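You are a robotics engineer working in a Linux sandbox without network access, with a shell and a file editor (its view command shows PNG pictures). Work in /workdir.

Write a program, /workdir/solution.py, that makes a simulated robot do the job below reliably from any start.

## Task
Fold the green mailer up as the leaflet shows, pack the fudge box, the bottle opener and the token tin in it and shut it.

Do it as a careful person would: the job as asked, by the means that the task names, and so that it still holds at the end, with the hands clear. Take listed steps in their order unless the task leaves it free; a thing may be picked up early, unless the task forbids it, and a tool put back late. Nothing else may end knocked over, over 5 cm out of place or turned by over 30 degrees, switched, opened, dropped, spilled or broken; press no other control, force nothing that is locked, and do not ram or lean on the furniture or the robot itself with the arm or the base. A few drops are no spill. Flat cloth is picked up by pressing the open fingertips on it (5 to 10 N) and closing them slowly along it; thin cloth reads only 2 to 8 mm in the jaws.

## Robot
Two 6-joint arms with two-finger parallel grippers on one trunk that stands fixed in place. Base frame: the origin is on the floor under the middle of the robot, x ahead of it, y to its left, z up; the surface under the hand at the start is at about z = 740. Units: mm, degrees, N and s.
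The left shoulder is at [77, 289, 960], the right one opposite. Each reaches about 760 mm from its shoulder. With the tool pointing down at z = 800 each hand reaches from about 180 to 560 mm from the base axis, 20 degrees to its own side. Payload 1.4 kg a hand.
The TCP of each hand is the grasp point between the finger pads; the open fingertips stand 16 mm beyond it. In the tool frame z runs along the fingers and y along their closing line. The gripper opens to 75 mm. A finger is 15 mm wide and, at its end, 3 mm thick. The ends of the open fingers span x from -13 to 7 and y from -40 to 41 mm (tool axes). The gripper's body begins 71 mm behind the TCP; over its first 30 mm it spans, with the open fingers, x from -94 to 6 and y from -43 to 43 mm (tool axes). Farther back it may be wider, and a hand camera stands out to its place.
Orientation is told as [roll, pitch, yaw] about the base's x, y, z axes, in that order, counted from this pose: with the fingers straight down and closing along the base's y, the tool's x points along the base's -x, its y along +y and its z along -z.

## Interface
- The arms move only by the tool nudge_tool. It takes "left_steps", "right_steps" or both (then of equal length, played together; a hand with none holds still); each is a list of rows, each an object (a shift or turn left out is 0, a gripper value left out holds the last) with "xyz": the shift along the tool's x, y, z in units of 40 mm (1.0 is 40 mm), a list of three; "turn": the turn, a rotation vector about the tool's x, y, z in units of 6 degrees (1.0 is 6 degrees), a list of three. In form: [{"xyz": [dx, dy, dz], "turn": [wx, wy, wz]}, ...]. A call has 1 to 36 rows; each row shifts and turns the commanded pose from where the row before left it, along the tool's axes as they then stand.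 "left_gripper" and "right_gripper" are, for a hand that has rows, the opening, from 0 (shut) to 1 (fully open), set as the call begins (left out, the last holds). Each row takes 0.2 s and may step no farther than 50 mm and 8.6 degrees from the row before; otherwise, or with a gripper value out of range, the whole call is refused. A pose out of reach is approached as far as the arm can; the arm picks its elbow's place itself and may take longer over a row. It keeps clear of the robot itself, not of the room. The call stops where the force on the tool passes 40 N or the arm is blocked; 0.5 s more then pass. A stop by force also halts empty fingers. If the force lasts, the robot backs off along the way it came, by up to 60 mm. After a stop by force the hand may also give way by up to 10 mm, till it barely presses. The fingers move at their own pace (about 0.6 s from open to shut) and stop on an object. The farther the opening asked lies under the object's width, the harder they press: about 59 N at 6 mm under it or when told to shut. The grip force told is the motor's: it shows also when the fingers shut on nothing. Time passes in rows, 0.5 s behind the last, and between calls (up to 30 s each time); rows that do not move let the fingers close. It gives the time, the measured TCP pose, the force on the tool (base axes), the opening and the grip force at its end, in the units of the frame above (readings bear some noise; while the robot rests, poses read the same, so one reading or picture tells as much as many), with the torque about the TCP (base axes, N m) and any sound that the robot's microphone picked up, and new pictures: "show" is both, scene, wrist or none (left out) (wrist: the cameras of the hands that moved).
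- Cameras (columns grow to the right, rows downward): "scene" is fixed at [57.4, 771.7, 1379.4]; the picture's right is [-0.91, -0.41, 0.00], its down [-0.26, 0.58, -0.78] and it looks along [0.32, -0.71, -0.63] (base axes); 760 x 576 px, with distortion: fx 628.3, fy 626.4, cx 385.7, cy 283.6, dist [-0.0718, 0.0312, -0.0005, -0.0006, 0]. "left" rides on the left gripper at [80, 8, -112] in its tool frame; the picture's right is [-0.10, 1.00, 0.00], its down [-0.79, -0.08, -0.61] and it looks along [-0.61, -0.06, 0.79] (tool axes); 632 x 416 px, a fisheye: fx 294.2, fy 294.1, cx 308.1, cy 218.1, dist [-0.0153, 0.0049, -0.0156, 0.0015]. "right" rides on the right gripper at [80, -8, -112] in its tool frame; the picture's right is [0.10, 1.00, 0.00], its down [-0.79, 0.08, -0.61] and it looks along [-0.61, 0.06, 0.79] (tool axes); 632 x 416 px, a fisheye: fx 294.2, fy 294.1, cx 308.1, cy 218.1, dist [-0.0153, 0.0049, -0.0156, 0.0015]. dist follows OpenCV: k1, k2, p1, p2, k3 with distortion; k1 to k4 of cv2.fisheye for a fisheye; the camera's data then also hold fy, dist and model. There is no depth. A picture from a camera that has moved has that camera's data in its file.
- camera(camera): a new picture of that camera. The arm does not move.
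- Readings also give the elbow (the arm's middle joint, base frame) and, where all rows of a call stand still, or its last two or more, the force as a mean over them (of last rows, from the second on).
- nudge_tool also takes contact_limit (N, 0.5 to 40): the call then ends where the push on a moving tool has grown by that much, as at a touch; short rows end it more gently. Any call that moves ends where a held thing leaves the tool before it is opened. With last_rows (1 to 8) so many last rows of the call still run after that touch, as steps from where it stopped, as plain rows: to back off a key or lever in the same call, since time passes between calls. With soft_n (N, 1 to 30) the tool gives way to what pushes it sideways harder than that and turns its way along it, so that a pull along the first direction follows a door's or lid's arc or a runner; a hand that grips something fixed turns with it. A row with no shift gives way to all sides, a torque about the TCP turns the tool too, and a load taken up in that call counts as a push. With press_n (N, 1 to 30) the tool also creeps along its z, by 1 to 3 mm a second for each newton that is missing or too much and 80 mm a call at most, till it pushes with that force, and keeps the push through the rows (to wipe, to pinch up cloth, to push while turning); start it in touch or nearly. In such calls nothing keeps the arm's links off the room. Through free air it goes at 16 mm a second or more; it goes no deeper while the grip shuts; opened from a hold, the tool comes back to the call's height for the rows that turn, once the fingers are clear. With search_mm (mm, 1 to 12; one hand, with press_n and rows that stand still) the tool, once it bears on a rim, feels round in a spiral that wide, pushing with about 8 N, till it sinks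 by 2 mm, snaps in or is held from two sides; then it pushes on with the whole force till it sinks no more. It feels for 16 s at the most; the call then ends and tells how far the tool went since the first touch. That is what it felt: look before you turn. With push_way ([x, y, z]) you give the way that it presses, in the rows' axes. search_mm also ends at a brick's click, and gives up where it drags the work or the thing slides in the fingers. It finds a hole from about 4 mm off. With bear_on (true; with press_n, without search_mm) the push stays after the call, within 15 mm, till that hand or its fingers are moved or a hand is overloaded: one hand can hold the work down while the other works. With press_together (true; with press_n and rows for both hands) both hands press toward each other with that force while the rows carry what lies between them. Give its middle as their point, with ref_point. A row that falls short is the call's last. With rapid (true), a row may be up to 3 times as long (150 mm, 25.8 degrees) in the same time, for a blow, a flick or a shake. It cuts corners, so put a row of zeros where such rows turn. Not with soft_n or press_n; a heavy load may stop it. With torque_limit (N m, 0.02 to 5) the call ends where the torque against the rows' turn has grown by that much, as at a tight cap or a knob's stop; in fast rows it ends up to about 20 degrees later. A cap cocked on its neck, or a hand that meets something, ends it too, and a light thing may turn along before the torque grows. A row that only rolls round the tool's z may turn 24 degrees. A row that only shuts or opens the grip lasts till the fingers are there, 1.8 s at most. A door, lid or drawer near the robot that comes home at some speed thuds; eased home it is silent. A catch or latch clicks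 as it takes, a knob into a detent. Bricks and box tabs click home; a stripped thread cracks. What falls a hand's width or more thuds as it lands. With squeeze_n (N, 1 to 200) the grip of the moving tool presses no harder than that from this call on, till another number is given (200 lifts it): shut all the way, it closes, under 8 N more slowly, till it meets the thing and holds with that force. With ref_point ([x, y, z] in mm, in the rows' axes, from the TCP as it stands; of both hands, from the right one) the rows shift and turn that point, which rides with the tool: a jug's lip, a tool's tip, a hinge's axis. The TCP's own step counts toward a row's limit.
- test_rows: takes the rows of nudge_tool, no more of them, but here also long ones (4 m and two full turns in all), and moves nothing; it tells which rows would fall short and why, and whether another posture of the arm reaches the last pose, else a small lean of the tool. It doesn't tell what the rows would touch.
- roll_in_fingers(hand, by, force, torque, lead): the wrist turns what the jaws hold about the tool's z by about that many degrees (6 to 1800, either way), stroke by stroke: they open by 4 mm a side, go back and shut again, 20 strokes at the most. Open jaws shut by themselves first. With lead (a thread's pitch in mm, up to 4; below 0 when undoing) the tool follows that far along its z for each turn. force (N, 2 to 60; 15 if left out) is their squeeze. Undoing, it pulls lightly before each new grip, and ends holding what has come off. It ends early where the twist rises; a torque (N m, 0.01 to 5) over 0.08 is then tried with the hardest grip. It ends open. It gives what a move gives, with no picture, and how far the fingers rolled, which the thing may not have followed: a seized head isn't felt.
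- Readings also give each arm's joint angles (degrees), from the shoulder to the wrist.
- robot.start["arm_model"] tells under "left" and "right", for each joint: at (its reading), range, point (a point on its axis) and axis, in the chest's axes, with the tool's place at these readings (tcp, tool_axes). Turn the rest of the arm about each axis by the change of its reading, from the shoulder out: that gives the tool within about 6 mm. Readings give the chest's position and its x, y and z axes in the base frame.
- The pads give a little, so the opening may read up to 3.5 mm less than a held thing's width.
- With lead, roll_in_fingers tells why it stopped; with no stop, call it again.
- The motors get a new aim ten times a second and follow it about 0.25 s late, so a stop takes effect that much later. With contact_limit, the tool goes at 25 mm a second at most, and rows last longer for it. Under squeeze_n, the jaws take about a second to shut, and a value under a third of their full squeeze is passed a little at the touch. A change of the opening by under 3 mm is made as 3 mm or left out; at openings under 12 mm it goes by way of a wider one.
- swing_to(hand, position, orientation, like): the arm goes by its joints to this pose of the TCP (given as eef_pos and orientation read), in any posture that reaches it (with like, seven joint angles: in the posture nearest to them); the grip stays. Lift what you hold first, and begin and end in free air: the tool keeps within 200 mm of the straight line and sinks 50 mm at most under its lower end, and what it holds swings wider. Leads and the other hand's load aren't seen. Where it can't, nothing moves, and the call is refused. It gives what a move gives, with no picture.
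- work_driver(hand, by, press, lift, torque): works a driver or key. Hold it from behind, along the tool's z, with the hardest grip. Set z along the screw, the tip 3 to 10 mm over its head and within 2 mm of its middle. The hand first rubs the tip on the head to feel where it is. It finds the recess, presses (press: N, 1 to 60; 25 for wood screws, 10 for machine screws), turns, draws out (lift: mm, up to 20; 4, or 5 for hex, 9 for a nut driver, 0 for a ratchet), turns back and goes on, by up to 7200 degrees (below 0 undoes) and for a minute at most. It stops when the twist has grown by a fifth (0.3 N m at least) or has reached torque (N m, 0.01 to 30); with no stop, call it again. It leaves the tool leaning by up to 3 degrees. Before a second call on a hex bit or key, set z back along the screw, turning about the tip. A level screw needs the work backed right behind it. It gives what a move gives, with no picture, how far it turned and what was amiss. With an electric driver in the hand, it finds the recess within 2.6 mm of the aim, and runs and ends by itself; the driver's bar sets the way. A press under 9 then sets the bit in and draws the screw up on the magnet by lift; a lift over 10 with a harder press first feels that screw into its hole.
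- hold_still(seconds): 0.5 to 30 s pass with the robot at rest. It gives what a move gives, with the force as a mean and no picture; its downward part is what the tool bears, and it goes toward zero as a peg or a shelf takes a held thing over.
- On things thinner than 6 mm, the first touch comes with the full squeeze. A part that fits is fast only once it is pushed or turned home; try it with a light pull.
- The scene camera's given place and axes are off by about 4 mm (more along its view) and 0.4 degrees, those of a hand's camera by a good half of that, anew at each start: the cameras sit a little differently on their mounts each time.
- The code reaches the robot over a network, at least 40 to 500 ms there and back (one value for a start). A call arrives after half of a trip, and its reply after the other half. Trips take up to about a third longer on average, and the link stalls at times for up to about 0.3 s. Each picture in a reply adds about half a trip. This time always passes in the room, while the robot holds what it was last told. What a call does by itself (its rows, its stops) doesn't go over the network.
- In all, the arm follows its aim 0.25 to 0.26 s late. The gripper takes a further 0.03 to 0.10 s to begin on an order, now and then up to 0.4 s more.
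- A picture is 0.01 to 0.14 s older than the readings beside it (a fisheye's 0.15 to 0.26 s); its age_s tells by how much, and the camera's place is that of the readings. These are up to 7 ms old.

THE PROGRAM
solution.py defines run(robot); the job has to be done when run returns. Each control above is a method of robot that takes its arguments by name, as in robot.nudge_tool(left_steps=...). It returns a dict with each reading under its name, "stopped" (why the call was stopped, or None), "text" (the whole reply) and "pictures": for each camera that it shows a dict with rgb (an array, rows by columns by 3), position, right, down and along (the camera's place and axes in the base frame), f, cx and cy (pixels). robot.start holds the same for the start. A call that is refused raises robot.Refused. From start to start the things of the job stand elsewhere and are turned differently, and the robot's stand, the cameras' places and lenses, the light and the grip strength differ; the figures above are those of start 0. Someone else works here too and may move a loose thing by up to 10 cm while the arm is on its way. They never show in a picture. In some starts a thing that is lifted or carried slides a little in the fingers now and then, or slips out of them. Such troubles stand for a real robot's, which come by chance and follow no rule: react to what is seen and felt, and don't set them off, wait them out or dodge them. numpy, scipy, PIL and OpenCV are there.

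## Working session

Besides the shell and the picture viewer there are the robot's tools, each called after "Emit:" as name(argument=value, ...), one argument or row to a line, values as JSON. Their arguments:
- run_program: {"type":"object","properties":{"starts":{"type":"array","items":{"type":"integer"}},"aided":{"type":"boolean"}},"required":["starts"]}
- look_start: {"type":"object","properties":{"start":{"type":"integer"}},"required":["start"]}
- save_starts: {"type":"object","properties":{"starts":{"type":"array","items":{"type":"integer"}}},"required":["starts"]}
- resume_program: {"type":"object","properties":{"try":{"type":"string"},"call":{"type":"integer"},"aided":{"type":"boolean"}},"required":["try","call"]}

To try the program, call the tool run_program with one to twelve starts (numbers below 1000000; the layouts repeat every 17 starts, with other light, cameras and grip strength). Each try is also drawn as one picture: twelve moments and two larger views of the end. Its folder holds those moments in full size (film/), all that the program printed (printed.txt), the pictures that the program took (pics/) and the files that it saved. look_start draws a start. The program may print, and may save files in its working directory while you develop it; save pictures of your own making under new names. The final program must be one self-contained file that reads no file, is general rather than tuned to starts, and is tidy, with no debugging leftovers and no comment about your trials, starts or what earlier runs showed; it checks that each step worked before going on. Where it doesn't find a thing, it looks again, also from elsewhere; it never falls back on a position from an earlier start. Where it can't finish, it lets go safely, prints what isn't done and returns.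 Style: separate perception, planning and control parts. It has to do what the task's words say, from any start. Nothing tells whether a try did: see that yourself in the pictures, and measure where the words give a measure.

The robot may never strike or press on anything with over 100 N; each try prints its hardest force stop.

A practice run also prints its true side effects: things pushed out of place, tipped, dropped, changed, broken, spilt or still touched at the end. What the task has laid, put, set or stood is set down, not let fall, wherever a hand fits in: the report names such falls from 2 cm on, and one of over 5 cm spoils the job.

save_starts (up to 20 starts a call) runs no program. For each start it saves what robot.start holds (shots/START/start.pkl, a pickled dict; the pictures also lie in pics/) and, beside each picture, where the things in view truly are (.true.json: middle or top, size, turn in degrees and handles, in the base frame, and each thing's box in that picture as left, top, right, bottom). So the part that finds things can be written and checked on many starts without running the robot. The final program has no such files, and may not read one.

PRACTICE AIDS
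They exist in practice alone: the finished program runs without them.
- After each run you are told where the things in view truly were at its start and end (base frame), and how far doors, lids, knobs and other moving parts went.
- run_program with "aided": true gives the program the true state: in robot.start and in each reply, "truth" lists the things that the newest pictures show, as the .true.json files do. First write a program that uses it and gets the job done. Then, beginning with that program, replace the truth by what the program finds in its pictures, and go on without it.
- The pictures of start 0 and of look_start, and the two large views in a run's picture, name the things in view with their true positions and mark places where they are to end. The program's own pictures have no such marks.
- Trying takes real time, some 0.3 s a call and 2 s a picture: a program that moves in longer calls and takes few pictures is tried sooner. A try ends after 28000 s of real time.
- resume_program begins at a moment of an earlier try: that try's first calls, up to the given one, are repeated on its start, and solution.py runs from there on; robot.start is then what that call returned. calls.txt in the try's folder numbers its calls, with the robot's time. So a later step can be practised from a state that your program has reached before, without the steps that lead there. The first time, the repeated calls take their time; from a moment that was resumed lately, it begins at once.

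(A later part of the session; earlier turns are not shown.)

```bash
cd /workdir; cat src/g_job.py
```

```text
# ======================================================================
# Control: the steps of the job
# ======================================================================

UP = np.array([0.0, 0, 1])
TABLE_FRICTION = 0.55


def wall_force(angle, lever=52, width=190):
    """The push that holds a crease at this angle."""
    return 2.26 * width * np.radians(0.45 * angle + 5.5) / lever


def drag_spots(box, target, edge):
    """A spot on the flat card for each hand: far apart, on the table and in reach all the way."""
    grid = np.mgrid[-210:211:15, -105:271:15].reshape(2, -1).T
    ring = 14 * np.array([[1, 0], [0, 1], [-1, 0], [0, -1]])
    spots = np.array([p for p in grid if on_blank(p + ring).all()])
    tracks = np.array([apply(b, np.column_stack([spots, 0 * spots[:, 0]]))[:, :2] for b in blend(box, target, np.linspace(0, 1, 5))])
    on_base = (np.abs(spots) < [110, 70]).all(1)
    worth = []
    for side in (1, -1):
        far = np.linalg.norm(tracks - [60, 300 * side], axis=-1).max(0)
        worth.append(-2 * np.maximum(0, far - 500) - 60 * on_base - 1000 * (tracks[..., 0].min(0) < max(edge + 30, 305)))
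    apart = np.minimum((tracks[:, :, None, 1] - tracks[:, None, :, 1]).min(0), 300)
    left, right = np.unravel_index((apart + worth[0][:, None] + worth[1] - 0.01 * np.abs(spots).sum(1)).argmax(), apart.shape)
    return spots[left], spots[right]


class Job:
    def __init__(self, rig):
        self.rig = rig
        self.box = None
        self.angles = {}

    def arm_at(self, side):
        """The arm on the robot's left (-1) or right (1)."""
        return self.rig.left if side == LEFT else self.rig.right

    def lift(self, *arms, by=60):
        self.rig.move({arm: shift(0, 0, by) @ arm.goal for arm in arms})

    def park(self, *arms):
        self.rig.move({arm: hand([300, 380 if arm is self.rig.left else -380, 960]) for arm in arms}, speed=220)

    def come_down(self, poses, height=70, **options):
        """From above, and slowly for the last bit."""
        self.rig.move({arm: [shift(0, 0, height) @ p, shift(0, 0, 15) @ p] for arm, p in poses.items()},
                      speed=180, rest=2, **options)
        self.rig.move({arm: shift(0, 0, 2) @ p for arm, p in poses.items()}, speed=40)

    def slide(self, spots, target, press=9):
        """Press a fingertip of each hand on the card, {arm: (spot, yaw)}, and carry it to the target pose."""
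        boxes = blend(self.box, target, np.linspace(0, 1, 9))
        ways = {}
        for arm, (spot, yaw) in spots.items():
            track = np.array([apply(b, [*spot, BOARD]) for b in boxes])
            ways[arm] = hand(track, yaw, arm.easy_lean(track) + [0, 12 if arm is self.rig.left else -20])
        self.come_down({arm: way[0] for arm, way in ways.items()}, 110, grips={arm: 0 for arm in ways})
        self.rig.press({arm: -press * UP for arm in ways})
        self.rig.move({arm: way[1:] for arm, way in ways.items()}, speed=70, rest=2,
                      push={arm: press * (TABLE_FRICTION * unit(np.diff(way[:, :3, 3], axis=0)) - UP) for arm, way in ways.items()})
        for arm in ways: note("slid", arm, Bench(np.eye(4)))
        self.rig.move({arm: shift(0, 0, 6) @ arm.pose for arm in ways}, speed=40)
        self.lift(*ways, by=110)
        self.box = target

    def turn_sideways(self):
        self.edge = 325
        target = flat_pose(425, 0, 0)
        for _ in range(5):
            off = gap(target, self.box)
            if np.linalg.norm(off[:2]) < 15 and abs(off[5]) < 5:
                return
            stage = blend(self.box, target, min(1, 65 / abs(off[5])))
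            left, right = drag_spots(self.box, stage, self.edge)
            log(left, right)
            self.slide({self.rig.left: (left, -30), self.rig.right: (right, 30)}, stage)
            self.locate()

    def pinch_up(self, arm, bench, edge, out, span, yaw, lean, squeeze=8):
        """Raise a flat flap a little: one pad takes its edge, the other stands on the card behind its crease."""
        rig = self.rig
        edge, out = np.array([*edge, 0.0]), np.array([*out, 0.0])
        axis, heel = np.cross(out, UP), edge - span * out + BOARD * UP

        def stance(width, tilt, back=0):
            return bench.place(turn_about(heel, tilt * axis) @ hand(heel + (width / 2 - back) * out, yaw, lean))

        above = stance(75, -2, (75 - span) * 0.4)
        rig.move({arm: [shift(0, 0, z) @ above for z in (60, 12)]}, grips={arm: 75}, rest=2, squeeze_n=squeeze)
        rig.settle(arm)
        rig.move({arm: above}, speed=30, rest=0)
        rig.press({arm: -5 * UP}, 0.3)
        note("landed", arm, bench)
        rig.grip({arm: span})
        note("gathered", arm, bench)
        heel += ((bench.tip(arm) - heel) @ out - span / 2) * out
        rig.move({arm: stance(span, -2)}, push={arm: -6 * UP}, rest=0)
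        rig.press({arm: bench.wrench(-18 * UP, -8 * out)}, 0.6)
        on_heel = bench.wrench(-18 * UP - 3 * out, -span / 2 * out)
        for top in (26, 38):
            rig.grip({arm: span - 6})
            note("shut", arm, bench)
            rig.move({arm: [stance(span, t) for t in np.linspace(0, top, 4)[1:]]}, push={arm: on_heel}, speed=150)
            note("tilted", arm, bench)
            if top < 38:
                rig.move({arm: [stance(75, top), stance(75, top / 2), stance(75, 0)]}, grips={arm: 75}, speed=100,
                         push={arm: bench.wrench(-18 * UP, -25 * out)})
                note("again", arm, bench)
                rig.move({arm: stance(span, 0)}, push={arm: bench.wrench(-18 * UP, -25 * out)}, rest=0)
        rig.grip({arm: 75}, squeeze_n=200)
        rig.move({arm: shift(*bench.vector(25 * out + 60 * UP)) @ arm.goal}, speed=100)
        note("pinched", arm, bench)

    def sweep(self, worker, poses, forces, holder, stand, speed=60, rest=1):
        """One hand pushes along poses while the other pins the base against that push."""
        forces = np.zeros((len(poses), 3)) + forces
        return self.rig.move({worker: poses, holder: [stand] * len(poses)}, speed=speed, rest=rest,
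                             push={worker: forces, holder: forces * [-1, -1, 0] - 25 * UP})

    def overfold(self, name, bench, worker, grip, holder, stand, start, end=142):
        """Press a long wall far past upright and hold it there, so that it springs back to upright."""
        way = np.sign(PANELS[name][1][1])

        def tip(angle):
            return on_panel(name, {name: angle}, [0, way * 111, -3.2]) + [along, 0, 0]

        def push(angle):
            return bench.vector(wall_force(angle) * unit(tip(angle + 1) - tip(angle - 1)))

        along = -25 if name == "front" else 0
        angles = np.linspace(start, end, 7)
        self.sweep(worker, bench.hand([tip(a) for a in angles], *grip), [push(a) for a in angles], holder, stand, rest=3)
        note("over", worker, bench)
        self.rig.take(self.rig.robot.hold_still(seconds=6))
        note("held", worker, bench)
        back = [tip(a) + [0, 6 * way, 0] for a in (125, 105, 85)] + [[along, way * 95, 60]]
        self.sweep(worker, bench.hand(back, *grip), 0, holder, stand, speed=100)
        note("let go", worker, bench)

    def sideways_bench(self):
        """With +x toward the robot; also the arms by the front wall and by the lid."""
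        near = -np.sign(self.box[0, 0])
        return Bench(self.box, near), self.arm_at(-near), self.arm_at(near)

    def loosen_ends(self):
        bench, by_front, by_lid = self.sideways_bench()
        self.rig.move({by_lid: bench.hand([0, 260, 110], 180, (15, 10))})
        self.pinch_up(by_front, bench, (30, -121.8), (0, -1), 67, 180, (22, 0))
        self.rig.move({by_front: bench.hand([30, -110, 110], 180, (15, -30))})
        self.locate()
        need("front wall", 8)
        self.pinch_up(by_lid, self.sideways_bench()[0], (0, 294.4), (0, 1), 65, 180, (22, 0))
        self.locate()
        need("tuck flap", 8)

    def fold_back(self):
        bench, holder, worker = self.sideways_bench()
        grip, stand = (180, (8, 52)), bench.hand([10, -24, 2], 180, (10, -48))
        self.come_down({worker: bench.hand([0, 307, 3], *grip), holder: stand}, 70, grips={worker: 0, holder: 0})
        self.rig.press({holder: -25 * UP})
        self.sweep(worker, bench.hand([[0, 307, 5], [0, 282, 5]], *grip), bench.vector([0, -1, 0]), holder, stand, 40, 2)
        note("under", worker, bench)
        tips = [on_panel("tuck", {"back": 42 * t, "lid": 18 * t, "tuck": 15 + 10 * t}, [0, 294.4, -3.2])
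                - 14 * unit([0, 0.7, 1]) for t in np.linspace(0.15, 1, 7)]
        self.sweep(worker, bench.hand(tips, *grip), 0, holder, stand, 80)
        note("raised", worker, bench)
        tips = [on_panel("lid", {"back": b, "lid": l}, [0, y, -3.2]) for b, l, y in ((52, 18, 215), (60, 14, 170), (68, 8, 130))]
        self.sweep(worker, bench.hand(tips, *grip), bench.vector([[0, -1, 0.5], [0, -2.5, 0.5], [0, -4, 1]]), holder, stand, 80)
        note("slid", worker, bench)
        self.overfold("back", bench, worker, grip, holder, stand, 75, 146)
        self.rig.move({worker: bench.hand([0, 230, 80], *grip), holder: shift(0, 0, 60) @ holder.goal})
        self.angles.update(back=80, tuck=15)
        self.locate()

    def fold_front(self):
        bench, worker, holder = self.sideways_bench()
        grip, stand = (170, (15, -45)), bench.hand([55, 20, 2], 180, (8, 0))
        self.rig.move({worker: [bench.hand([-25, -134, 70], *grip)] * 3,
                       holder: [bench.hand([40, 200, 275], 180, (15, 45)), bench.hand([55, 0, 270], 180, (20, 40)),
                                bench.hand([55, 0, 140], 180, (15, 5))]}, speed=220)
        self.come_down({worker: bench.hand([-25, -134, 3], *grip), holder: stand})
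        self.rig.press({holder: -25 * UP})
        self.sweep(worker, bench.hand([[-25, -134, 5], [-25, -110, 5]], *grip), bench.vector([0, 1, 0]), holder, stand, 40, 2)
        note("under", worker, bench)
        angles = np.array([25, 35, 45, 55, 65])
        tips = [on_panel("front", {"front": a}, [-25, -122, -3.2]) - 11 * unit([0, -0.5, 1]) for a in angles]
        normals = np.column_stack([0 * angles, np.sin(np.radians(angles)), np.cos(np.radians(angles))])
        self.sweep(worker, bench.hand(tips, *grip), bench.vector(wall_force(angles, 62)[:, None] * normals), holder, stand)
        note("raised", worker, bench)
        self.overfold("front", bench, worker, grip, holder, stand, 72, 141)
        self.lift(worker, holder, by=90)
        self.angles.update(front=85)
        self.locate()

    def turn_square(self):
        bench, other, arm = self.sideways_bench()
        hold = bench.hand([45, -63, 42], 180, (6, -5))
        self.rig.move({arm: [bench.hand([50, -10, 110], 180, (8, 0)), shift(0, 0, 60) @ hold],
                       other: [bench.hand([0, -260, 150], 180, (15, -25)), bench.hand([0, -330, 150], 180, (10, -10))]}, speed=200)
        self.rig.move({arm: [shift(0, 0, 40) @ hold, hold]}, grips={arm: 45}, speed=120, rest=2)
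        self.rig.grip({arm: 0})
        note("gripped", arm, bench)
        target = flat_pose(400, 0, -90)
        box, self.box = self.box, target
        self.rig.move({arm: blend(box, target, np.linspace(0, 1, 7)) @ inv(box) @ hold}, speed=120, rest=2)
        self.rig.grip({arm: 40})
        self.lift(arm)
        self.locate()

    def pin_base(self, side):
        """The other arm pins the base at its far end, while the arm on this side works."""
        holder = self.arm_at(-side)
        stand = Bench(self.box, -side).hand([48, -8, 2], 175, (25, -10))
        self.come_down({holder: stand}, 110, grips={holder: 0})
        self.rig.press({holder: -20 * UP})
        return holder, stand

    def fold_ears(self, side):
        bench, worker = Bench(self.box, side), self.arm_at(side)
        self.rig.move({worker: bench.hand([190, -20, 130], 30, (25, -10))}, grips={worker: 0})
        holder, stand = self.pin_base(side)
        for wall, way, yaw, leans in (("back", 1, 30, [(30, 0), (25, -20)]), ("front", -1, 18, [(28, -5), (30, 3)])):
            ear = (wall + " ear", 1)

            def tip(angle, lever=39):
                return on_panel(ear[0:2], {wall: 86, ear: angle}, [95 + lever, way * (59 + np.interp(angle, [0, 90, 140], [32, 22, 7])), -6])

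            def poses(angles, lever=39):
                return [bench.hand(tip(a, lever), yaw, leans[0] + np.clip(a / 140, 0, 1) * np.subtract(leans[1], leans[0])) for a in angles]

            start = poses([-32], 47)[0]
            self.sweep(worker, [shift(0, 0, 75) @ bench.hand([175, way * 70, 10], yaw, leans[0]), shift(0, 0, 20) @ shift(*bench.vector([15, 0, 0])) @ start, start], 0, holder, stand, 130)
            angles = np.linspace(0, 138, 9)
            forces = [bench.vector(wall_force(a, 39, 58) * unit(tip(a + 1) - tip(a - 1))) for a in angles]
            self.sweep(worker, poses(angles), forces, holder, stand, 70, 3)
            note(wall + " ear over", worker, bench)
            self.rig.take(self.rig.robot.hold_still(seconds=5))
            note("held", worker, bench)
            back = poses([110, 85, 60])
            self.sweep(worker, back + [shift(*bench.vector([30, 0, 80])) @ back[-1]], 0, holder, stand, 110)
            note("let go", worker, bench)
        self.lift(holder, by=110)
        self.locate()

    def roll_side(self, side):
        rig, worker = self.rig, self.arm_at(side)
        outer, top, inner = (("outer", 1), ("top", 1), ("inner", 1))
        self.pinch_up(worker, Bench(self.box, side), (228.7, -8), (1, 0), 65, 90, (0, -22), squeeze=6)
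        self.locate()
        need(("left" if side < 0 else "right") + " inner wall", 3)
        bench, lean = Bench(self.box, side), (48, -8)
        self.rig.move({worker: bench.hand([242, -15, 50], 90, lean)}, grips={worker: 0})
        holder, stand = self.pin_base(side)
        self.sweep(worker, bench.hand([[242, -15, 15]], 90, lean), 0, holder, stand, 120, 2)
        self.sweep(worker, bench.hand([[242, -15, 4], [218, -15, 4]], 90, lean), bench.vector([[0, 0, 0], [-1, 0, 0]]), holder, stand, 40, 2)
        note("under", worker, bench)
        tips = [on_panel(inner, {outer: 45 * t, top: 4 + 13 * t, inner: 7 + 8 * t}, [228.7, -15, -3.2])
                - 13 * unit([0.6, 0, 1]) for t in np.linspace(0.2, 1, 5)]
        self.sweep(worker, bench.hand(tips + [[125, -15, 75]], 90, lean), bench.vector([-1, 0, 0.5]), holder, stand, 70)
        note("raised", worker, bench)
        rig.grip({worker: 50})

        def straddle(width, tilt, height):
            toe = np.array([100.5, -20, height])
            return bench.place(turn_about(toe, [0, tilt, 0]) @ hand(toe - [width / 2, 0, 0], 90, (0, -16)))

        inward = bench.vector([-3, 0, -1])
        self.sweep(worker, [straddle(50, 48, 47)], inward, holder, stand)
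        note("upright", worker, bench)
        self.sweep(worker, [straddle(50, t, 47) for t in (32, 16, 0)], inward, holder, stand, 80)
        note("rolled", worker, bench)
        rig.grip({worker: 36})
        self.sweep(worker, [straddle(36, 0, 42), straddle(36, 0, 22)], inward, holder, stand)
        note("down", worker, bench)
        rig.grip({worker: 22})
        self.sweep(worker, [straddle(16, 0, 20)], inward / 2, holder, stand)
        note("near", worker, bench)
        rig.grip({worker: 0}, squeeze_n=25)
        note("shut", worker, bench)
        rig.grip({worker: 35}, squeeze_n=200)
        note("open", worker, bench)
        rig.move({worker: shift(0, 0, 100) @ straddle(12, 0, 20), holder: shift(0, 0, 110) @ holder.goal})
        self.locate()

    STEPS = ["turn_sideways", "loosen_ends", "fold_back", "fold_front", "turn_square", "fold_ears 1", "fold_ears -1", "roll_side 1", "roll_side -1"]
```

```bash
cd /workdir; cat src/f_ctl.py src/d_mailer.py src/a_geom.py
```

```text
# ======================================================================
# Control: the arms, commanded in true room coordinates
# ======================================================================

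TIP = np.array([0.0, 0, 16])   # the shut fingertips in the tool's frame


class Trouble(Exception):
    """A step did not work."""


class Arm:
    def __init__(self, name, start):
        self.name = name
        self.chain = Chain(start["arm_model"][name], np.array(start["chest position"]))
        self.errors = ERROR_MEAN.copy()
        self.sightings = []
        self.heading = np.zeros(6)
        self.push = np.zeros(6)
        self.lags = np.array([-FRICTION_LAG, FRICTION_LAG])
        self.run_up = np.zeros(6)
        self.take(start)
        self.aim, self.aim_q, self.goal_q = self.reading, self.q, self.q
        self.mount = self.nominal_mount = inv(self.reading) @ View(start["pictures"][name]).pose

    def take(self, reply):
        turn = Rotation.from_euler("xyz", reply[self.name + "_orientation"], degrees=True).as_matrix()
        self.reading = frame(turn @ DOWN, reply[self.name + "_eef_pos"])
        self.q = self.chain.solve(self.reading, np.array(reply[self.name + "_joint angles"])[JOINTS])[0]
        self.force = np.array(reply.get(self.name + "_mean force", reply[self.name + "_wrist_force"]))
        self.width = reply[self.name + "_gripper_width"]

    @property
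    def link_q(self):
        """The links' angles: the motors' angles less the play in the gears."""
        return self.q - BACKLASH * np.clip((self.aim_q - self.q) / FRICTION_LAG, -1, 1)

    @property
    def pose(self):
        """Where the fingertips truly are."""
        return self.chain.true_pose(self.link_q, self.errors) @ shift(*TIP)

    @property
    def goal(self):
        """Where the fingertips were last sent."""
        return self.chain.true_pose(self.goal_q, self.errors) @ shift(*TIP)

    @property
    def camera(self):
        return self.chain.true_pose(self.link_q, self.errors) @ self.mount

    @property
    def load(self):
        """The force that the fingertips exert, from how far the soft joints stay behind their aims."""
        jacobian = self.chain.jacobian(self.q, TIP)[:3] * np.degrees(1e-3)
        behind = self.aim_q - self.q - self.lags.mean(0) - 0.7 * self.heading * FRICTION_LAG
        return np.linalg.lstsq((jacobian / STIFFNESS / FRICTION_LAG).T, behind / FRICTION_LAG, rcond=None)[0]

    def easy_lean(self, points, more=0):
        """The lean toward the shoulder that brings points on the table well within reach."""
        home = self.chain.points[0, :2] - np.asarray(points)[..., :2]
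        return unit(home) * (more + np.maximum(0, np.linalg.norm(home, axis=-1, keepdims=True) - 440) * 0.23)

    def joints_for(self, poses):
        return self.chain.solve(poses @ shift(*-TIP), self.goal_q, self.errors)

    def plan(self, poses, forces):
        """Joint aims that follow the poses in spite of friction, and push with the forces."""
        q, miss = self.joints_for(poses)
        if miss.max() > 4:
            raise Trouble(f"the {self.name} hand cannot reach {np.round(poses[miss.argmax(), :3, 3])}")
        jacobian = self.chain.jacobian(q, TIP) * np.repeat([np.degrees(1e-3), 1], 3)[:, None]
        push = (jacobian[:, :forces.shape[1]] * forces[..., None]).sum(1) / STIFFNESS
        aims = []
        for row, extra in zip(q, push):
            moved = row - self.goal_q
            self.heading = np.clip(self.heading + moved / 0.15, -1, 1)
            self.run_up = np.where(moved * self.run_up >= 0, self.run_up + moved, moved)
            aims.append(row + self.lead(self.heading) + extra)
            self.goal_q, self.push = row, extra
        return np.array(aims)

    def lead(self, heading):
        """How far the aim has to run ahead of joints that move this way."""
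        return self.lags.mean(0) + heading * ((self.lags[1] - self.lags[0]) / 2 + BACKLASH)

    def learn_lags(self):
        """After a free move, note how far each joint that ran a good way stayed behind its aim."""
        for way, sign in enumerate((-1, 1)):
            lag = sign * np.clip(sign * (self.aim_q - self.q), 0.3 * FRICTION_LAG, 1.7 * FRICTION_LAG)
            self.lags[way] += np.where(sign * self.run_up > 3, 0.25 * (lag - self.lags[way]), 0)

    def correction(self):
        """A joint aim that takes each joint the rest of the way to its goal."""
        miss = self.goal_q - self.link_q
        lag = self.aim_q - self.q
        far = np.abs(miss) > 0.15
        onward = lag * np.sign(miss) > 0.6 * FRICTION_LAG
        aim = np.where(onward, self.aim_q + 0.8 * miss, self.goal_q + self.lead(0.8 * np.sign(miss)))
        self.heading = np.where(far, np.sign(miss), self.heading)
        return np.where(far, aim, self.aim_q)

    def calibrate(self, blanks):
        """Fit the error model to the sightings: (link angles, blank number, camera in the blank's frame)."""
        q = np.array([s[0] for s in self.sightings])
        seen = np.array([blanks[s[1]] @ s[2] for s in self.sightings]) @ inv(self.mount)

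        def misfit(errors):
            miss = gap(seen, self.chain.true_pose(q, errors)) / [.7, .7, .7, .15, .15, .15]
            return np.concatenate([miss.ravel(), (errors - ERROR_MEAN) / ERROR_SPREAD])

        fit = optimize.least_squares(misfit, self.errors, x_scale=ERROR_SPREAD)
        self.errors = fit.x
        return np.abs(fit.fun[:6 * len(q)]).max()


class Rig:
    """Both arms."""

    def __init__(self, robot):
        self.robot = robot
        self.left, self.right = Arm("left", robot.start), Arm("right", robot.start)
        self.arms = [self.left, self.right]
        self.reply = robot.start

    def take(self, reply):
        self.reply = reply
        for arm in self.arms:
            arm.take(reply)

    def send(self, aims, grips=None, **options):
        """Play joint aims, {arm: rows}; returns False if the robot stopped or fell short."""
        count = max(len(a) for a in aims.values())
        tracks = {arm: np.vstack([arm.aim_q, a] + [a[-1:]] * (count - len(a))) for arm, a in aims.items()}
        strides = np.array([gap(p[1:], p[:-1]) for p in (arm.chain.read_pose(t) for arm, t in tracks.items())])
        parts = np.maximum(np.linalg.norm(strides[..., :3], axis=-1) / 45, np.linalg.norm(strides[..., 3:], axis=-1) / 8)
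        times = np.concatenate([i + np.arange(1, n + 1) / n for i, n in enumerate(parts.max(0).astype(int) + 1)])
        for first in range(0, len(times), 36):
            call = dict(options)
            for arm, track in tracks.items():
                q = np.array([np.interp(times[first:first + 36], np.arange(count + 1), joint) for joint in track.T]).T
                poses = arm.chain.read_pose(q)
                steps = inv(np.concatenate([[arm.aim], poses[:-1]])) @ poses
                call[arm.name + "_steps"] = [{"xyz": (s[:3, 3] / 40).tolist(), "turn": (unrot(s) / 6).tolist()}
                                             for s in steps]
                if grips and arm in grips:
                    call[arm.name + "_gripper"] = float(np.clip(grips[arm] / 75, 0, 1))
                arm.aim, arm.aim_q = poses[-1], q[-1]
            self.take(self.robot.nudge_tool(**call))
            if self.reply["stopped"] or "short" in self.reply["text"]:
                log("STOP", self.reply["stopped"], [l for l in self.reply["text"].split("\n") if "short" in l])
                for arm in tracks:
                    arm.aim, arm.aim_q, arm.goal_q = arm.reading, arm.q, arm.q
                return False
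        return True

    def move(self, paths, speed=150, push=None, grips=None, rest=1, **options):
        """Take the fingertips through poses, {arm: poses}, in step with each other. push: {arm: force or forces}."""
        ways = {arm: np.concatenate([[arm.goal], np.reshape(p, (-1, 4, 4))]) for arm, p in paths.items()}
        legs = np.array([gap(w[1:], w[:-1]) for w in ways.values()])
        lengths = np.maximum(np.linalg.norm(legs[..., :3], axis=-1), 4 * np.linalg.norm(legs[..., 3:], axis=-1)).max(0)
        marks = np.concatenate([[0], np.cumsum(lengths + 1e-3)])
        count = int(marks[-1] / (0.2 * speed)) + 1
        at = np.interp(np.arange(1, count + 1) / count * marks[-1], marks, np.arange(len(marks)))
        leg = np.minimum(at.astype(int), len(lengths) - 1)
        aims = {}
        for (arm, way), steps in zip(ways.items(), legs):
            poses = nudged(way[leg], steps[leg] * (at - leg)[:, None])
            forces = (np.zeros((len(lengths), 1)) + (push or {}).get(arm, np.zeros(3)))[leg]
            rows = arm.plan(poses, forces)
            aims[arm] = np.vstack([rows] + [rows[-1:]] * rest)
        done = self.send(aims, grips, **options)
        if done and rest >= 2 and not push:
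            for arm in aims:
                arm.learn_lags()
        return done

    def press(self, forces, first=0.08):
        """Lean on what the fingertips touch, building the forces up gently."""
        shares = [s for s in (0.08, 0.16, 0.3, 0.6, 1, 1) if s >= first]
        return self.send({arm: arm.plan(np.array([arm.goal] * len(shares)), np.outer(shares, force))
                          for arm, force in forces.items()})

    def settle(self, *arms, within=1.2, tries=3):
        """Bring free hands the last millimetres to their goals."""
        for _ in range(tries):
            off = [arm for arm in arms if np.linalg.norm(arm.pose[:3, 3] - arm.goal[:3, 3]) > within]
            if not off or not self.send({arm: np.array([arm.correction()] * 2) for arm in off}):
                break

    def grip(self, widths, **options):
        return self.send({arm: arm.aim_q[None] for arm in widths}, widths, **options)

    def look(self, arm=None):
        """A new picture from a hand's camera, placed by the error model, or from the scene camera."""
        name = arm.name if arm else "scene"
        reply = self.robot.camera(camera=name)
        view = View(reply["pictures"][name])
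        if arm:
            if arm.name + "_eef_pos" in reply:
                self.take(reply)
            view.pose = arm.camera
        self.seen = reply
        return view


def hand(point, yaw=0, lean=(0, 0)):
    """A fingertip pose: fingers down, the hand's bulk toward yaw, then the wrist leant over toward lean (x, y)."""
    return frame(rot(np.asarray(lean, float) @ [[0, 1, 0], [-1, 0, 0]]) @ rot([0, 0, yaw]) @ DOWN, point)


class Bench:
    """The mailer's frame; with side -1 it is mirrored, so that one plan serves both ends."""

    def __init__(self, box, side=1):
        self.frame = box @ np.diag([side, 1.0, 1, 1])
        self.flip = np.diag([1, side, 1.0, 1])

    def place(self, poses):
        return self.frame @ np.asarray(poses) @ self.flip

    def hand(self, points, yaw, lean=(0, 0)):
        return self.place(hand(points, yaw, lean))

    def vector(self, v):
        return np.asarray(v, float) @ self.frame[:3, :3].T

    def wrench(self, force, lever):
        force = self.vector(force)
        return np.concatenate([force, np.cross(self.vector(lever), force) / 1000])

    def tip(self, arm):
        return apply(inv(self.frame), arm.pose[:3, 3])


# ======================================================================
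# The mailer: panels as cut from the flat blank. x runs along the long walls, y toward the lid.
# ======================================================================

BOARD = 2.6
LEFT, RIGHT = -1, 1


def mirrored(half):
    return half + [(-x, y) for x, y in half[::-1]]


def blank_panels():
    """name: (parent, a point of the crease, the flat direction away from the crease, outline)."""
    notch = [(10, -121.8), (7, -114.8), (0.1, -111.8)]
    panels = {
        "base": (None, None, None, mirrored([(98.4, -59), (98.4, 59)])),
        "front": ("base", (0, -59), (0, -1), mirrored(notch[::-1] + [(95, -121.8), (95, -59)])),
        "back": ("base", (0, 59), (0, 1), mirrored([(95, 59), (95, 122)])),
        "lid": ("back", (0, 122), (0, 1), mirrored([(87, 122), (87, 236.7)])),
        "tuck": ("lid", (0, 236.7), (0, 1), mirrored([(82.5, 236.7), (82.2, 274.6), (77, 286.9), (65.1, 294.4)])),
    }
    ear = [(95, 62), (145, 62), (149.5, 66), (149.5, 104.1), (124.4, 118), (95, 119.9)]
    wing = [(87, 124.7), (99.9, 127.3), (112.5, 135.5), (126.3, 150.2), (140.8, 172.9), (140.8, 211.8), (87, 230.8)]
    for s in (LEFT, RIGHT):
        for name, parent, crease, outline in (
                ("front ear", "front", 95, [(x, -y) for x, y in ear]),
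                ("back ear", "back", 95, ear),
                ("outer", "base", 98.4, [(98.4, -60.5), (161.3, -60.5), (161.3, 60.5), (98.4, 60.5)]),
                ("top", ("outer", s), 161.3, [(161.3, -56.6), (168.1, -56.3), (168.1, 56.3), (161.3, 56.6)]),
                ("inner", ("top", s), 168.1, [(168.1, -56.3), (228.7, -53.4), (228.7, 53.4), (168.1, 56.3)]),
                ("wing", "lid", 87, wing)):
            panels[name, s] = (parent, (s * crease, 0), (s, 0), [(s * x, y) for x, y in outline])
    return panels


PANELS = blank_panels()


def panel_poses(angles):
    """Where each panel's flat coordinates lie in the base panel's frame, at these crease angles."""
    poses = {}
    for name, (parent, crease, away, _) in PANELS.items():
        if parent is None:
            poses[name] = np.eye(4)
        else:
            axis = np.array([away[1], -away[0], 0.0])
            poses[name] = poses[parent] @ turn_about(np.array([*crease, BOARD / 2]), axis * angles.get(name, 0))
    return poses


def on_panel(name, angles, point):
    """Where a point of a panel, given in flat coordinates, lies at these crease angles."""
    return apply(panel_poses(angles)[name], point)


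def on_blank(points):
    """Which flat points lie on the card."""
    shapes = [np.array(p[3], np.float32) for p in PANELS.values()]
    return np.array([any(cv2.pointPolygonTest(s, (float(x), float(y)), False) >= 0 for s in shapes) for x, y in points])


def blank_rim(step=4.0):
    """Points along the flat blank's outer rim, with their outward normals."""
    points, normals = [], []
    for *_, outline in PANELS.values():
        corners = np.array(outline, float)
        sense = np.sign(cv2.contourArea(corners.astype(np.float32), True))
        for a, b in zip(corners, np.roll(corners, -1, 0)):
            length = np.linalg.norm(b - a)
            if length > 11:
                along = np.linspace(3, length - 3, max(2, int(length / step)))
                points += list(a + np.outer(along, (b - a) / length))
                normals += [sense * np.array([b[1] - a[1], a[0] - b[0]]) / length] * len(along)
    points, normals = np.array(points), np.array(normals)
    tab = (np.abs(points[:, 0]) > 225) & (np.abs(np.abs(points[:, 1]) - 31) < 13)
    keep = ~on_blank(points + 5 * normals) & ~tab
    return (np.column_stack([points[keep], np.full(keep.sum(), BOARD)]),
            np.column_stack([normals[keep], np.zeros(keep.sum())]))


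RIM, RIM_NORMALS = blank_rim()
import numpy as np
import cv2
from scipy import ndimage, optimize
from scipy.spatial.transform import Rotation

# ======================================================================
# Geometry: poses are 4 x 4 matrices, lengths in mm, angles in degrees
# ======================================================================

DOWN = np.diag([-1.0, 1.0, -1.0])
TABLE_Z = 740.0


def rot(vector):
    """Rotation matrices from rotation vectors."""
    v = np.radians(np.asarray(vector, float))
    return Rotation.from_rotvec(v.reshape(-1, 3)).as_matrix().reshape(v.shape[:-1] + (3, 3))


def unrot(matrix):
    """Rotation vectors from rotation matrices."""
    m = np.asarray(matrix)[..., :3, :3]
    return np.degrees(Rotation.from_matrix(m.reshape(-1, 3, 3)).as_rotvec()).reshape(m.shape[:-2] + (3,))


def frame(rotation=np.eye(3), origin=(0, 0, 0)):
    rotation, origin = np.asarray(rotation, float), np.asarray(origin, float)
    pose = np.zeros(np.broadcast_shapes(rotation.shape[:-2], origin.shape[:-1]) + (4, 4))
    pose[..., :3, :3], pose[..., :3, 3], pose[..., 3, 3] = rotation, origin, 1
    return pose


def shift(x, y, z):
    return frame(origin=(x, y, z))


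def turn_about(point, vector):
    r = rot(vector)
    return frame(r, point - r @ np.asarray(point, float))


def flat_pose(x, y, yaw):
    """A frame that lies on the table."""
    return frame(rot([0, 0, yaw]), (x, y, TABLE_Z))


def yaw_of(pose):
    return np.degrees(np.arctan2(pose[1, 0], pose[0, 0]))


def wrap(angle, period=360):
    return (angle + period / 2) % period - period / 2


def apply(pose, points):
    return np.asarray(points, float) @ pose[:3, :3].T + pose[:3, 3]


def unit(v):
    v = np.asarray(v, float)
    return v / (np.linalg.norm(v, axis=-1, keepdims=True) + 1e-12)


def gap(a, b):
    """Shift and turn that lead from pose b to pose a."""
    turn = unrot(a[..., :3, :3] @ np.swapaxes(b[..., :3, :3], -1, -2))
    return np.concatenate([a[..., :3, 3] - b[..., :3, 3], turn], -1)


def nudged(pose, step):
    return frame(rot(step[..., 3:]) @ pose[..., :3, :3], pose[..., :3, 3] + step[..., :3])


def blend(a, b, share):
    return nudged(a, np.multiply.outer(share, gap(b, a)))


inv = np.linalg.inv
```

```bash
cd /workdir; cat x/dev.py x/dbg.py x/cal.py mk lg; cat dry.py
```

```text
JOB=None
def note(t,arm=None,bench=None):
    rig=JOB.rig;x=[]
    if arm:
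        B=bench.frame[:3,:3].T
        x=[bench.tip(arm),'lag',B@gap(arm.goal,arm.pose)[:3],'load',B@arm.load,'w',arm.width]
    s=[l for l in rig.reply['text'].split('\n') if 'sound' in l or 'heard' in l]
    log(round(rig.reply['t'],1),t,*x,tru(rig.reply),*s)
def need(n,a):
    if not globals().get('DRY') and (ang(JOB.rig,n) or 0)<a: raise Trouble(n+' too low')
def true_locate(self):
    if globals().get('DRY'): return
    self.rig.look();T=self.rig.seen['truth'];self.rig.reply=dict(self.rig.reply,truth=T)
    t=[t for t in T if t['name']=='green mailer']
    if t:self.box=flat_pose(*t[0]['centre'][:2],t[0]['yaw'])
    note('located')
if AID: Job.locate=true_locate
def state(job): return ({a.name:{n:v for n,v in a.__dict__.items() if n!='chain'} for a in job.rig.arms},{k:v for k,v in job.__dict__.items() if k!='rig'})
def run(robot):
    global JOB
    if FROM=='cal':
        rig,k=restore(robot,'/workdir/runs/005_start16/cal.pkl');job=Job(rig);job.box=k['M']
    elif FROM:
        S=pickle.load(open(FROM,'rb'));rig=Rig.__new__(Rig);rig.robot=robot;rig.reply=robot.start;rig.arms=S['arms'];job=Job(rig)
        for i,n in enumerate(('left','right')):
            a=Arm.__new__(Arm);a.__dict__=S['arms'][i];c=Chain.__new__(Chain);c.__dict__=a.chain;a.chain=c;setattr(rig,n,a)
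        rig.arms=[rig.left,rig.right];job.__dict__.update(S['job'])
    else: job=Job(Rig(robot));rig=job.rig
    JOB=job
    if globals().get('DRY'): robot.sync(rig)
    def mark(n):
        pickle.dump(dict(arms=[dict(a.__dict__,chain=a.chain.__dict__) for a in rig.arms],job={k:v for k,v in job.__dict__.items() if k!='rig'},t=rig.reply['t']),open(n.replace(' ','_')+'.pkl','wb'))
        log('==',n,rig.reply['t'])
    S=[s if isinstance(s,str) else s for s in Job.STEPS];i=S.index(FIRST);j=S.index(LAST)
    try:
        for s in S[i:j+1]:
            mark(s);w=s.split();getattr(job,w[0])(*map(int,w[1:]))
        mark('end')
    except Trouble as e: log('TROUBLE',e);print('trouble',e)
import pickle, json, os, sys, time
LOG=open('log.txt','w')
def _f(x):
    if isinstance(x,np.ndarray): return np.round(x.astype(float),1).tolist()
    if isinstance(x,(float,np.floating)): return round(float(x),2)
    if isinstance(x,dict): return {k:_f(v) for k,v in x.items()}
    if isinstance(x,(list,tuple)): return [_f(v) for v in x]
    return x
def log(*a): print(*[_f(x) for x in a],file=LOG,flush=True)
def tru(reply):
    o={}
    for t in reply.get('truth',[]):
        n=t['name'].replace('green mailer ','').replace('left','L').replace('right','R').replace(' wall','')
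        if 'now' in t: o[n]=t['now'] if abs(t["now"])>1.2 else None
        elif n=='green mailer': o['M']=t['centre']+[t['yaw'],t['tilt']]
    return ' '.join(f'{k}={v}' for k,v in sorted(o.items()) if v is not None)
def calibrate(rig,M):
    for arm,s in((rig.left,1),(rig.right,-1)):
        other=rig.right if s==1 else rig.left
        rig.move({other:hand([300,-s*380,960]),arm:hand([330,s*200,940],-20*s)},grips={arm:75})
        c=M[:3,3]
        tips=[]
        for dx,dy,z,yaw,lx,ly in[(20,30,160,-20,-20,10),(40,60,110,-50,-20,20),(-40,90,90,20,0,30),(60,-40,80,-70,-30,10),(0,-40,130,0,-35,-10),(-70,20,70,-100,-20,15),(50,110,70,40,-20,10),(20,0,90,-35,-30,-10)]:
            rig.move({arm:hand(c+[dx,s*dy,z],s*yaw,(lx,s*ly))},rest=3)
            v=rig.look(arm);cam=fit_camera_to_blank(v,inv(M)@v.pose)
            t=finger_tips(v,arm.nominal_mount)
            if t is not None:
                tips.append(t);t=np.median(tips,0)
                d=optimize.least_squares(lambda d:np.r_[(v.project(FINGER_CORNERS,shift(*d)@arm.nominal_mount)[0]-t).ravel()/.6,d/2],np.zeros(3)).x
                arm.mount=shift(*d)@arm.nominal_mount
            if cam is None: log('nofit');continue
            e=gap(M@cam@inv(arm.mount),arm.pose@shift(*-TIP));tr=gap(arm.pose,arm.goal)
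            arm.sightings.append((arm.link_q,0,cam));w=arm.calibrate([M])
            log(arm.name,'pred err',e,'track',tr,w,len(tips))
        log(arm.errors,arm.mount[:3,3]-arm.nominal_mount[:3,3])
def save(rig,name,**k):
    pickle.dump(({a.name:{n:v for n,v in a.__dict__.items() if n!='chain'} for a in rig.arms},{a.name:a.chain.__dict__ for a in rig.arms},k),open(name,'wb'))
def restore(robot,f):
    A,C,k=pickle.load(open(f,'rb'));rig=Rig.__new__(Rig);rig.robot=robot;rig.arms=[]
    for n in('left','right'):
        a=Arm.__new__(Arm);a.__dict__=A[n];a.chain=Chain.__new__(Chain);a.chain.__dict__=C[n];setattr(rig,n,a);rig.arms.append(a)
    rig.reply=robot.start
    for a in rig.arms:
        if not hasattr(a,'lags'): a.lags=np.array([-FRICTION_LAG,FRICTION_LAG]);a.run_up=np.zeros(6)
    return rig,k

def probe(rig,arm,poses):
    q,m=arm.joints_for(np.array(poses));P=arm.chain.read_pose(q);st=inv(np.concatenate([[arm.aim],P[:-1]]))@P
    t=rig.robot.test_rows(**{arm.name+'_steps':[{"xyz":(s[:3,3]/40).tolist(),"turn":(unrot(s)/6).tolist()} for s in st]})['text']
    return t,m.max()
def arc(name,a,rho,along=0,off=0):
    _,c,w,_=PANELS[name];w=np.array([*w,0.]);u=np.array([abs(w[1]),abs(w[0]),0.]);z=np.array([0,0,1.]);a=np.radians(a)
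    return np.array([*c,BOARD/2])+u*along+rho*(w*np.cos(a)+z*np.sin(a))+off*(w*np.sin(a)-z*np.cos(a))
def ang(rig,n):
    for t in rig.reply.get('truth',[]):
        if t['name']=='green mailer '+n: return t['now']
def snapshots(rig):
    """dev: pickle the rig after every reply, keyed by the robot's time"""
    f=open('snap.pkl','wb');take=Rig.take
    def t(self,reply):
        take(self,reply)
        pickle.dump((round(reply['t'],2),{a.name:{n:v for n,v in a.__dict__.items() if n!='chain'} for a in self.arms}),f);f.flush()
    Rig.take=t
def resume(robot,run):
    rig,k=restore(robot,'/workdir/runs/005_start16/cal.pkl')
    if run:
        f=open(f'/workdir/runs/{run}_start16/snap.pkl','rb');S=[]
        while 1:
            try:S.append(pickle.load(f))
            except EOFError:break
        t,A=min(S,key=lambda s:abs(s[0]-robot.start['t']))
        for a in rig.arms:a.__dict__.update(A[a.name])
        log('resumed',t,robot.start['t'])
    snapshots(rig);return rig,k
def true_M(rig):
    t=[t for t in rig.reply['truth'] if t['name']=='green mailer'][0]
    return flat_pose(*t['centre'][:2],t['yaw'])
#!/usr/bin/env python3
"""./mk RUN[:mark] FIRST LAST [noaid]: RUN = run number, 'cal' or '-'"""
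import sys,glob,os,pickle,subprocess
os.chdir('/workdir');run,first,last=sys.argv[1:4];aid='noaid' not in sys.argv;frm=None;start=16
if run=='cal': frm='cal';print('resume 005_start16 call 35')
elif run[0]=='-': start=int(run[1:] or 16)
else:
    run,_,m=run.partition(':');d=glob.glob(f'/workdir/runs/{int(run):03d}_*')[0];start=int(d.split('start')[1])
    frm=f"{d}/{(m or first).replace(' ','_')}.pkl"
    if not os.path.exists(frm): frm=d+'/end.pkl'
    t=pickle.load(open(frm,'rb'))['t'];C=[l.split() for l in open(d+'/calls.txt') if l.split() and l.split()[0].isdigit()]
    c=min(C,key=lambda c:abs(float(c[1])-t));print('resume',os.path.basename(d),'call',c[0],'t',t,c[1],os.path.basename(frm))
src=''.join(open(f).read() for f in sorted(glob.glob('src/[a-y]_*.py')))
open('/tmp/lib.py','w').write(src)
open('solution.py','w').write(src+open('x/dbg.py').read()+open('x/cal.py').read()+f'FROM={frm!r};FIRST={first!r};LAST={last!r};AID={aid}\n'+open('x/dev.py').read())
if 'nodry' not in sys.argv: print(subprocess.run(['python3','dry.py',str(start%17)],capture_output=True,text=True,stdin=subprocess.DEVNULL,).stdout[-3500:])
#!/usr/bin/env python3
"""print the log of the last run; only changed truths"""
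import sys,re,glob
d=sorted(glob.glob('/workdir/runs/*'+(sys.argv[1] if len(sys.argv)>1 else '')+'*'))[-1];old={}
for l in open(d+'/log.txt'):
    l=l.rstrip();T=re.findall(r'((?:[LR] )?[A-Za-z]+(?: ear| wing| flap)?)=(\[[^]]*\]|[-0-9.]+)',l.replace('lid wing','wing'))
    l=re.sub(r' ?((?:[LR] )?[A-Za-z]+(?: ear| wing| flap)?)=(\[[^]]*\]|[-0-9.]+)','',l.replace('lid wing','wing'))
    o=[]
    for k,v in T:
        v=eval(v);a=v if isinstance(v,list) else [v]
        if k not in old or max(abs(x-y) for x,y in zip(a,old[k]))>1.05: old[k]=a;o.append(f'{k}={v}')
    if T:
        for k in list(old):
            if k not in dict(T) : o.append(k+'=_');del old[k]
    print(re.sub(r'(\d)\.0\b',r'\1',(l+' | '+' '.join(o)).replace(', ',' '))[:260])
"""kinematic stand-in: checks syntax, reach and row limits of solution.py"""
import sys;sys.stderr=sys.stdout
import sys,os,pickle,runpy,numpy as np
os.makedirs('/tmp/dry',exist_ok=True);os.chdir('/tmp/dry')
G=runpy.run_path('/workdir/solution.py');g=G['run'].__globals__
from scipy.spatial.transform import Rotation
p0=np.array([[-3,0,5,12],[-25,0,-35,25],[-43,25,-85,30],[-43,-25,-85,30],[-70,0,-85,28],[-43,0,-130,32],[85,8,-118,25],[30,0,-118,20],[-43,0,-166,35]],float)
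RAD=np.r_[p0[:,3],35,30,35,32,32];NM=['tip','fing','bodyA','bodyB','bodyC','motor','cam','boom','j5','j5m','j5n','j4','fore1','fore2']
def sph(a,q):
    P,pts,ax=a.chain.links(q);c=g['apply'](P,p0[:,:3]*[1,1 if a.name=='left' else -1,1])
    j4,el=pts[3],pts[2];w=c[8];out=ax[4]*np.sign(ax[4]@(pts[4]-w))
    return np.vstack([c,w+65*out,j4+50*out,j4,j4+.2*(el-j4),j4+.45*(el-j4)])
WARN=[]
import traceback
def where(): f=traceback.extract_stack()[2];return f.name+' '+f.line[:70]
class Robot:
    class Refused(Exception): pass
    def __init__(s,n):
        s.start=pickle.load(open(f'/workdir/shots/{n}/start.pkl','rb'));s.r=dict(s.start);s.n=0
        s.a={h:g['Arm'](h,s.start) for h in('left','right')}
    def sync(s,rig):
        for a in rig.arms: s.a[a.name].aim=a.aim;s.a[a.name].q=a.q
    def nudge_tool(s,**k):
        s.n+=1;T={}
        for h,a in s.a.items():
            rows=k.get(h+'_steps',[]);assert len(rows)<=36;T[h]=[] if rows else [sph(a,a.q)]
            for row in rows:
                d=np.array(row.get('xyz',[0,0,0]))*40;w=np.array(row.get('turn',[0,0,0]))*6
                assert np.linalg.norm(d)<=50 and np.linalg.norm(w)<=8.6,(d,w)
                a.aim=a.aim@g['frame'](g['rot'](w),d);q=a.chain.solve(a.aim,a.q)[0];f=g['FRICTION_LAG'];a.q=np.clip(a.q,q-f,q+f);T[h].append(sph(a,a.q))
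            P=a.chain.read_pose(a.q);s.r[h+'_eef_pos']=P[:3,3];s.r[h+'_orientation']=Rotation.from_matrix(P[:3,:3]@g['DOWN']).as_euler('xyz',degrees=True)
            s.r[h+'_joint angles']=np.insert(a.q,2,0)
            if h+'_gripper' in k: s.r[h+'_gripper_width']=75*k[h+'_gripper']
        d=np.linalg.norm(np.array(T['left'])[:,:,None]-np.array(T['right'])[:,None],axis=-1)-RAD[:,None]-RAD
        if d.min()<22: i=np.unravel_index(d.argmin(),d.shape);WARN.append(f"{where()}: {d.min():.0f} {NM[i[1]]}-{NM[i[2]]}")
        for h in T:
            z=np.array(T[h])[:,2:,2]-RAD[2:]-740
            if z.min()<8: WARN.append(f"{where()}: table {z.min():.0f} {h} {NM[2+z.min(0).argmin()]}")
            c=np.array(T[h])[...,:3];d=np.linalg.norm(np.maximum(0,np.maximum(c-[163,440,855],[-200,-440,815]-c)),axis=-1)-RAD
            if d.min()<22: WARN.append(f"{where()}: stand {d.min():.0f} {h} {NM[d.min(0).argmin()]}")
            J=g.get('JOB')
            if J and J.angles.get('back'):
                PP=g['panel_poses'](J.angles)
                for n in('lid','tuck',('wing',1),('wing',-1)):
                    L=g['apply'](np.linalg.inv(J.box@PP[n]),c[:,1:]);o=np.array(g['PANELS'][n][3],np.float32)
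                    d=np.array([[np.hypot(p[2],min(0,g['cv2'].pointPolygonTest(o,(p[0],p[1]),True))) for p in r] for r in L])-RAD[1:]
                    if d.min()<3: WARN.append(f"{where()}: {n} {d.min():.0f} {h} {NM[1+d.min(0).argmin()]}")
        s.r['t']+=.7+.2*max(len(k.get(h+'_steps',[])) for h in s.a);return dict(s.r)
    def camera(s,camera): return dict(s.r)
    def swing_to(s,hand,position,orientation):
        s.a[hand].aim=g['frame'](Rotation.from_euler('xyz',orientation,degrees=True).as_matrix()@g['DOWN'],position);return s.nudge_tool(**{hand+'_steps':[{}]})
    def hold_still(s,seconds): s.r['t']+=seconds;return dict(s.r)
    def test_rows(s,**k): return dict(s.r,text='ok')
r=Robot(int(sys.argv[1]) if len(sys.argv)>1 else 16)
if 'resume' in g:
    o=g['resume']
    def rs(*a):
        r.start['t']=1e9;x=o(*a);r.sync(x[0]);return x
    g['resume']=rs
    g['true_M']=lambda rig:g['flat_pose'](*g.get('DRY_M',(450,5,-92)))
g['DRY']=True;g['STIFFNESS']*=1000
g['run'](r);print('dry ok',r.n,'calls',round(r.r['t']),'s');print('\n'.join(dict.fromkeys(WARN)))
```

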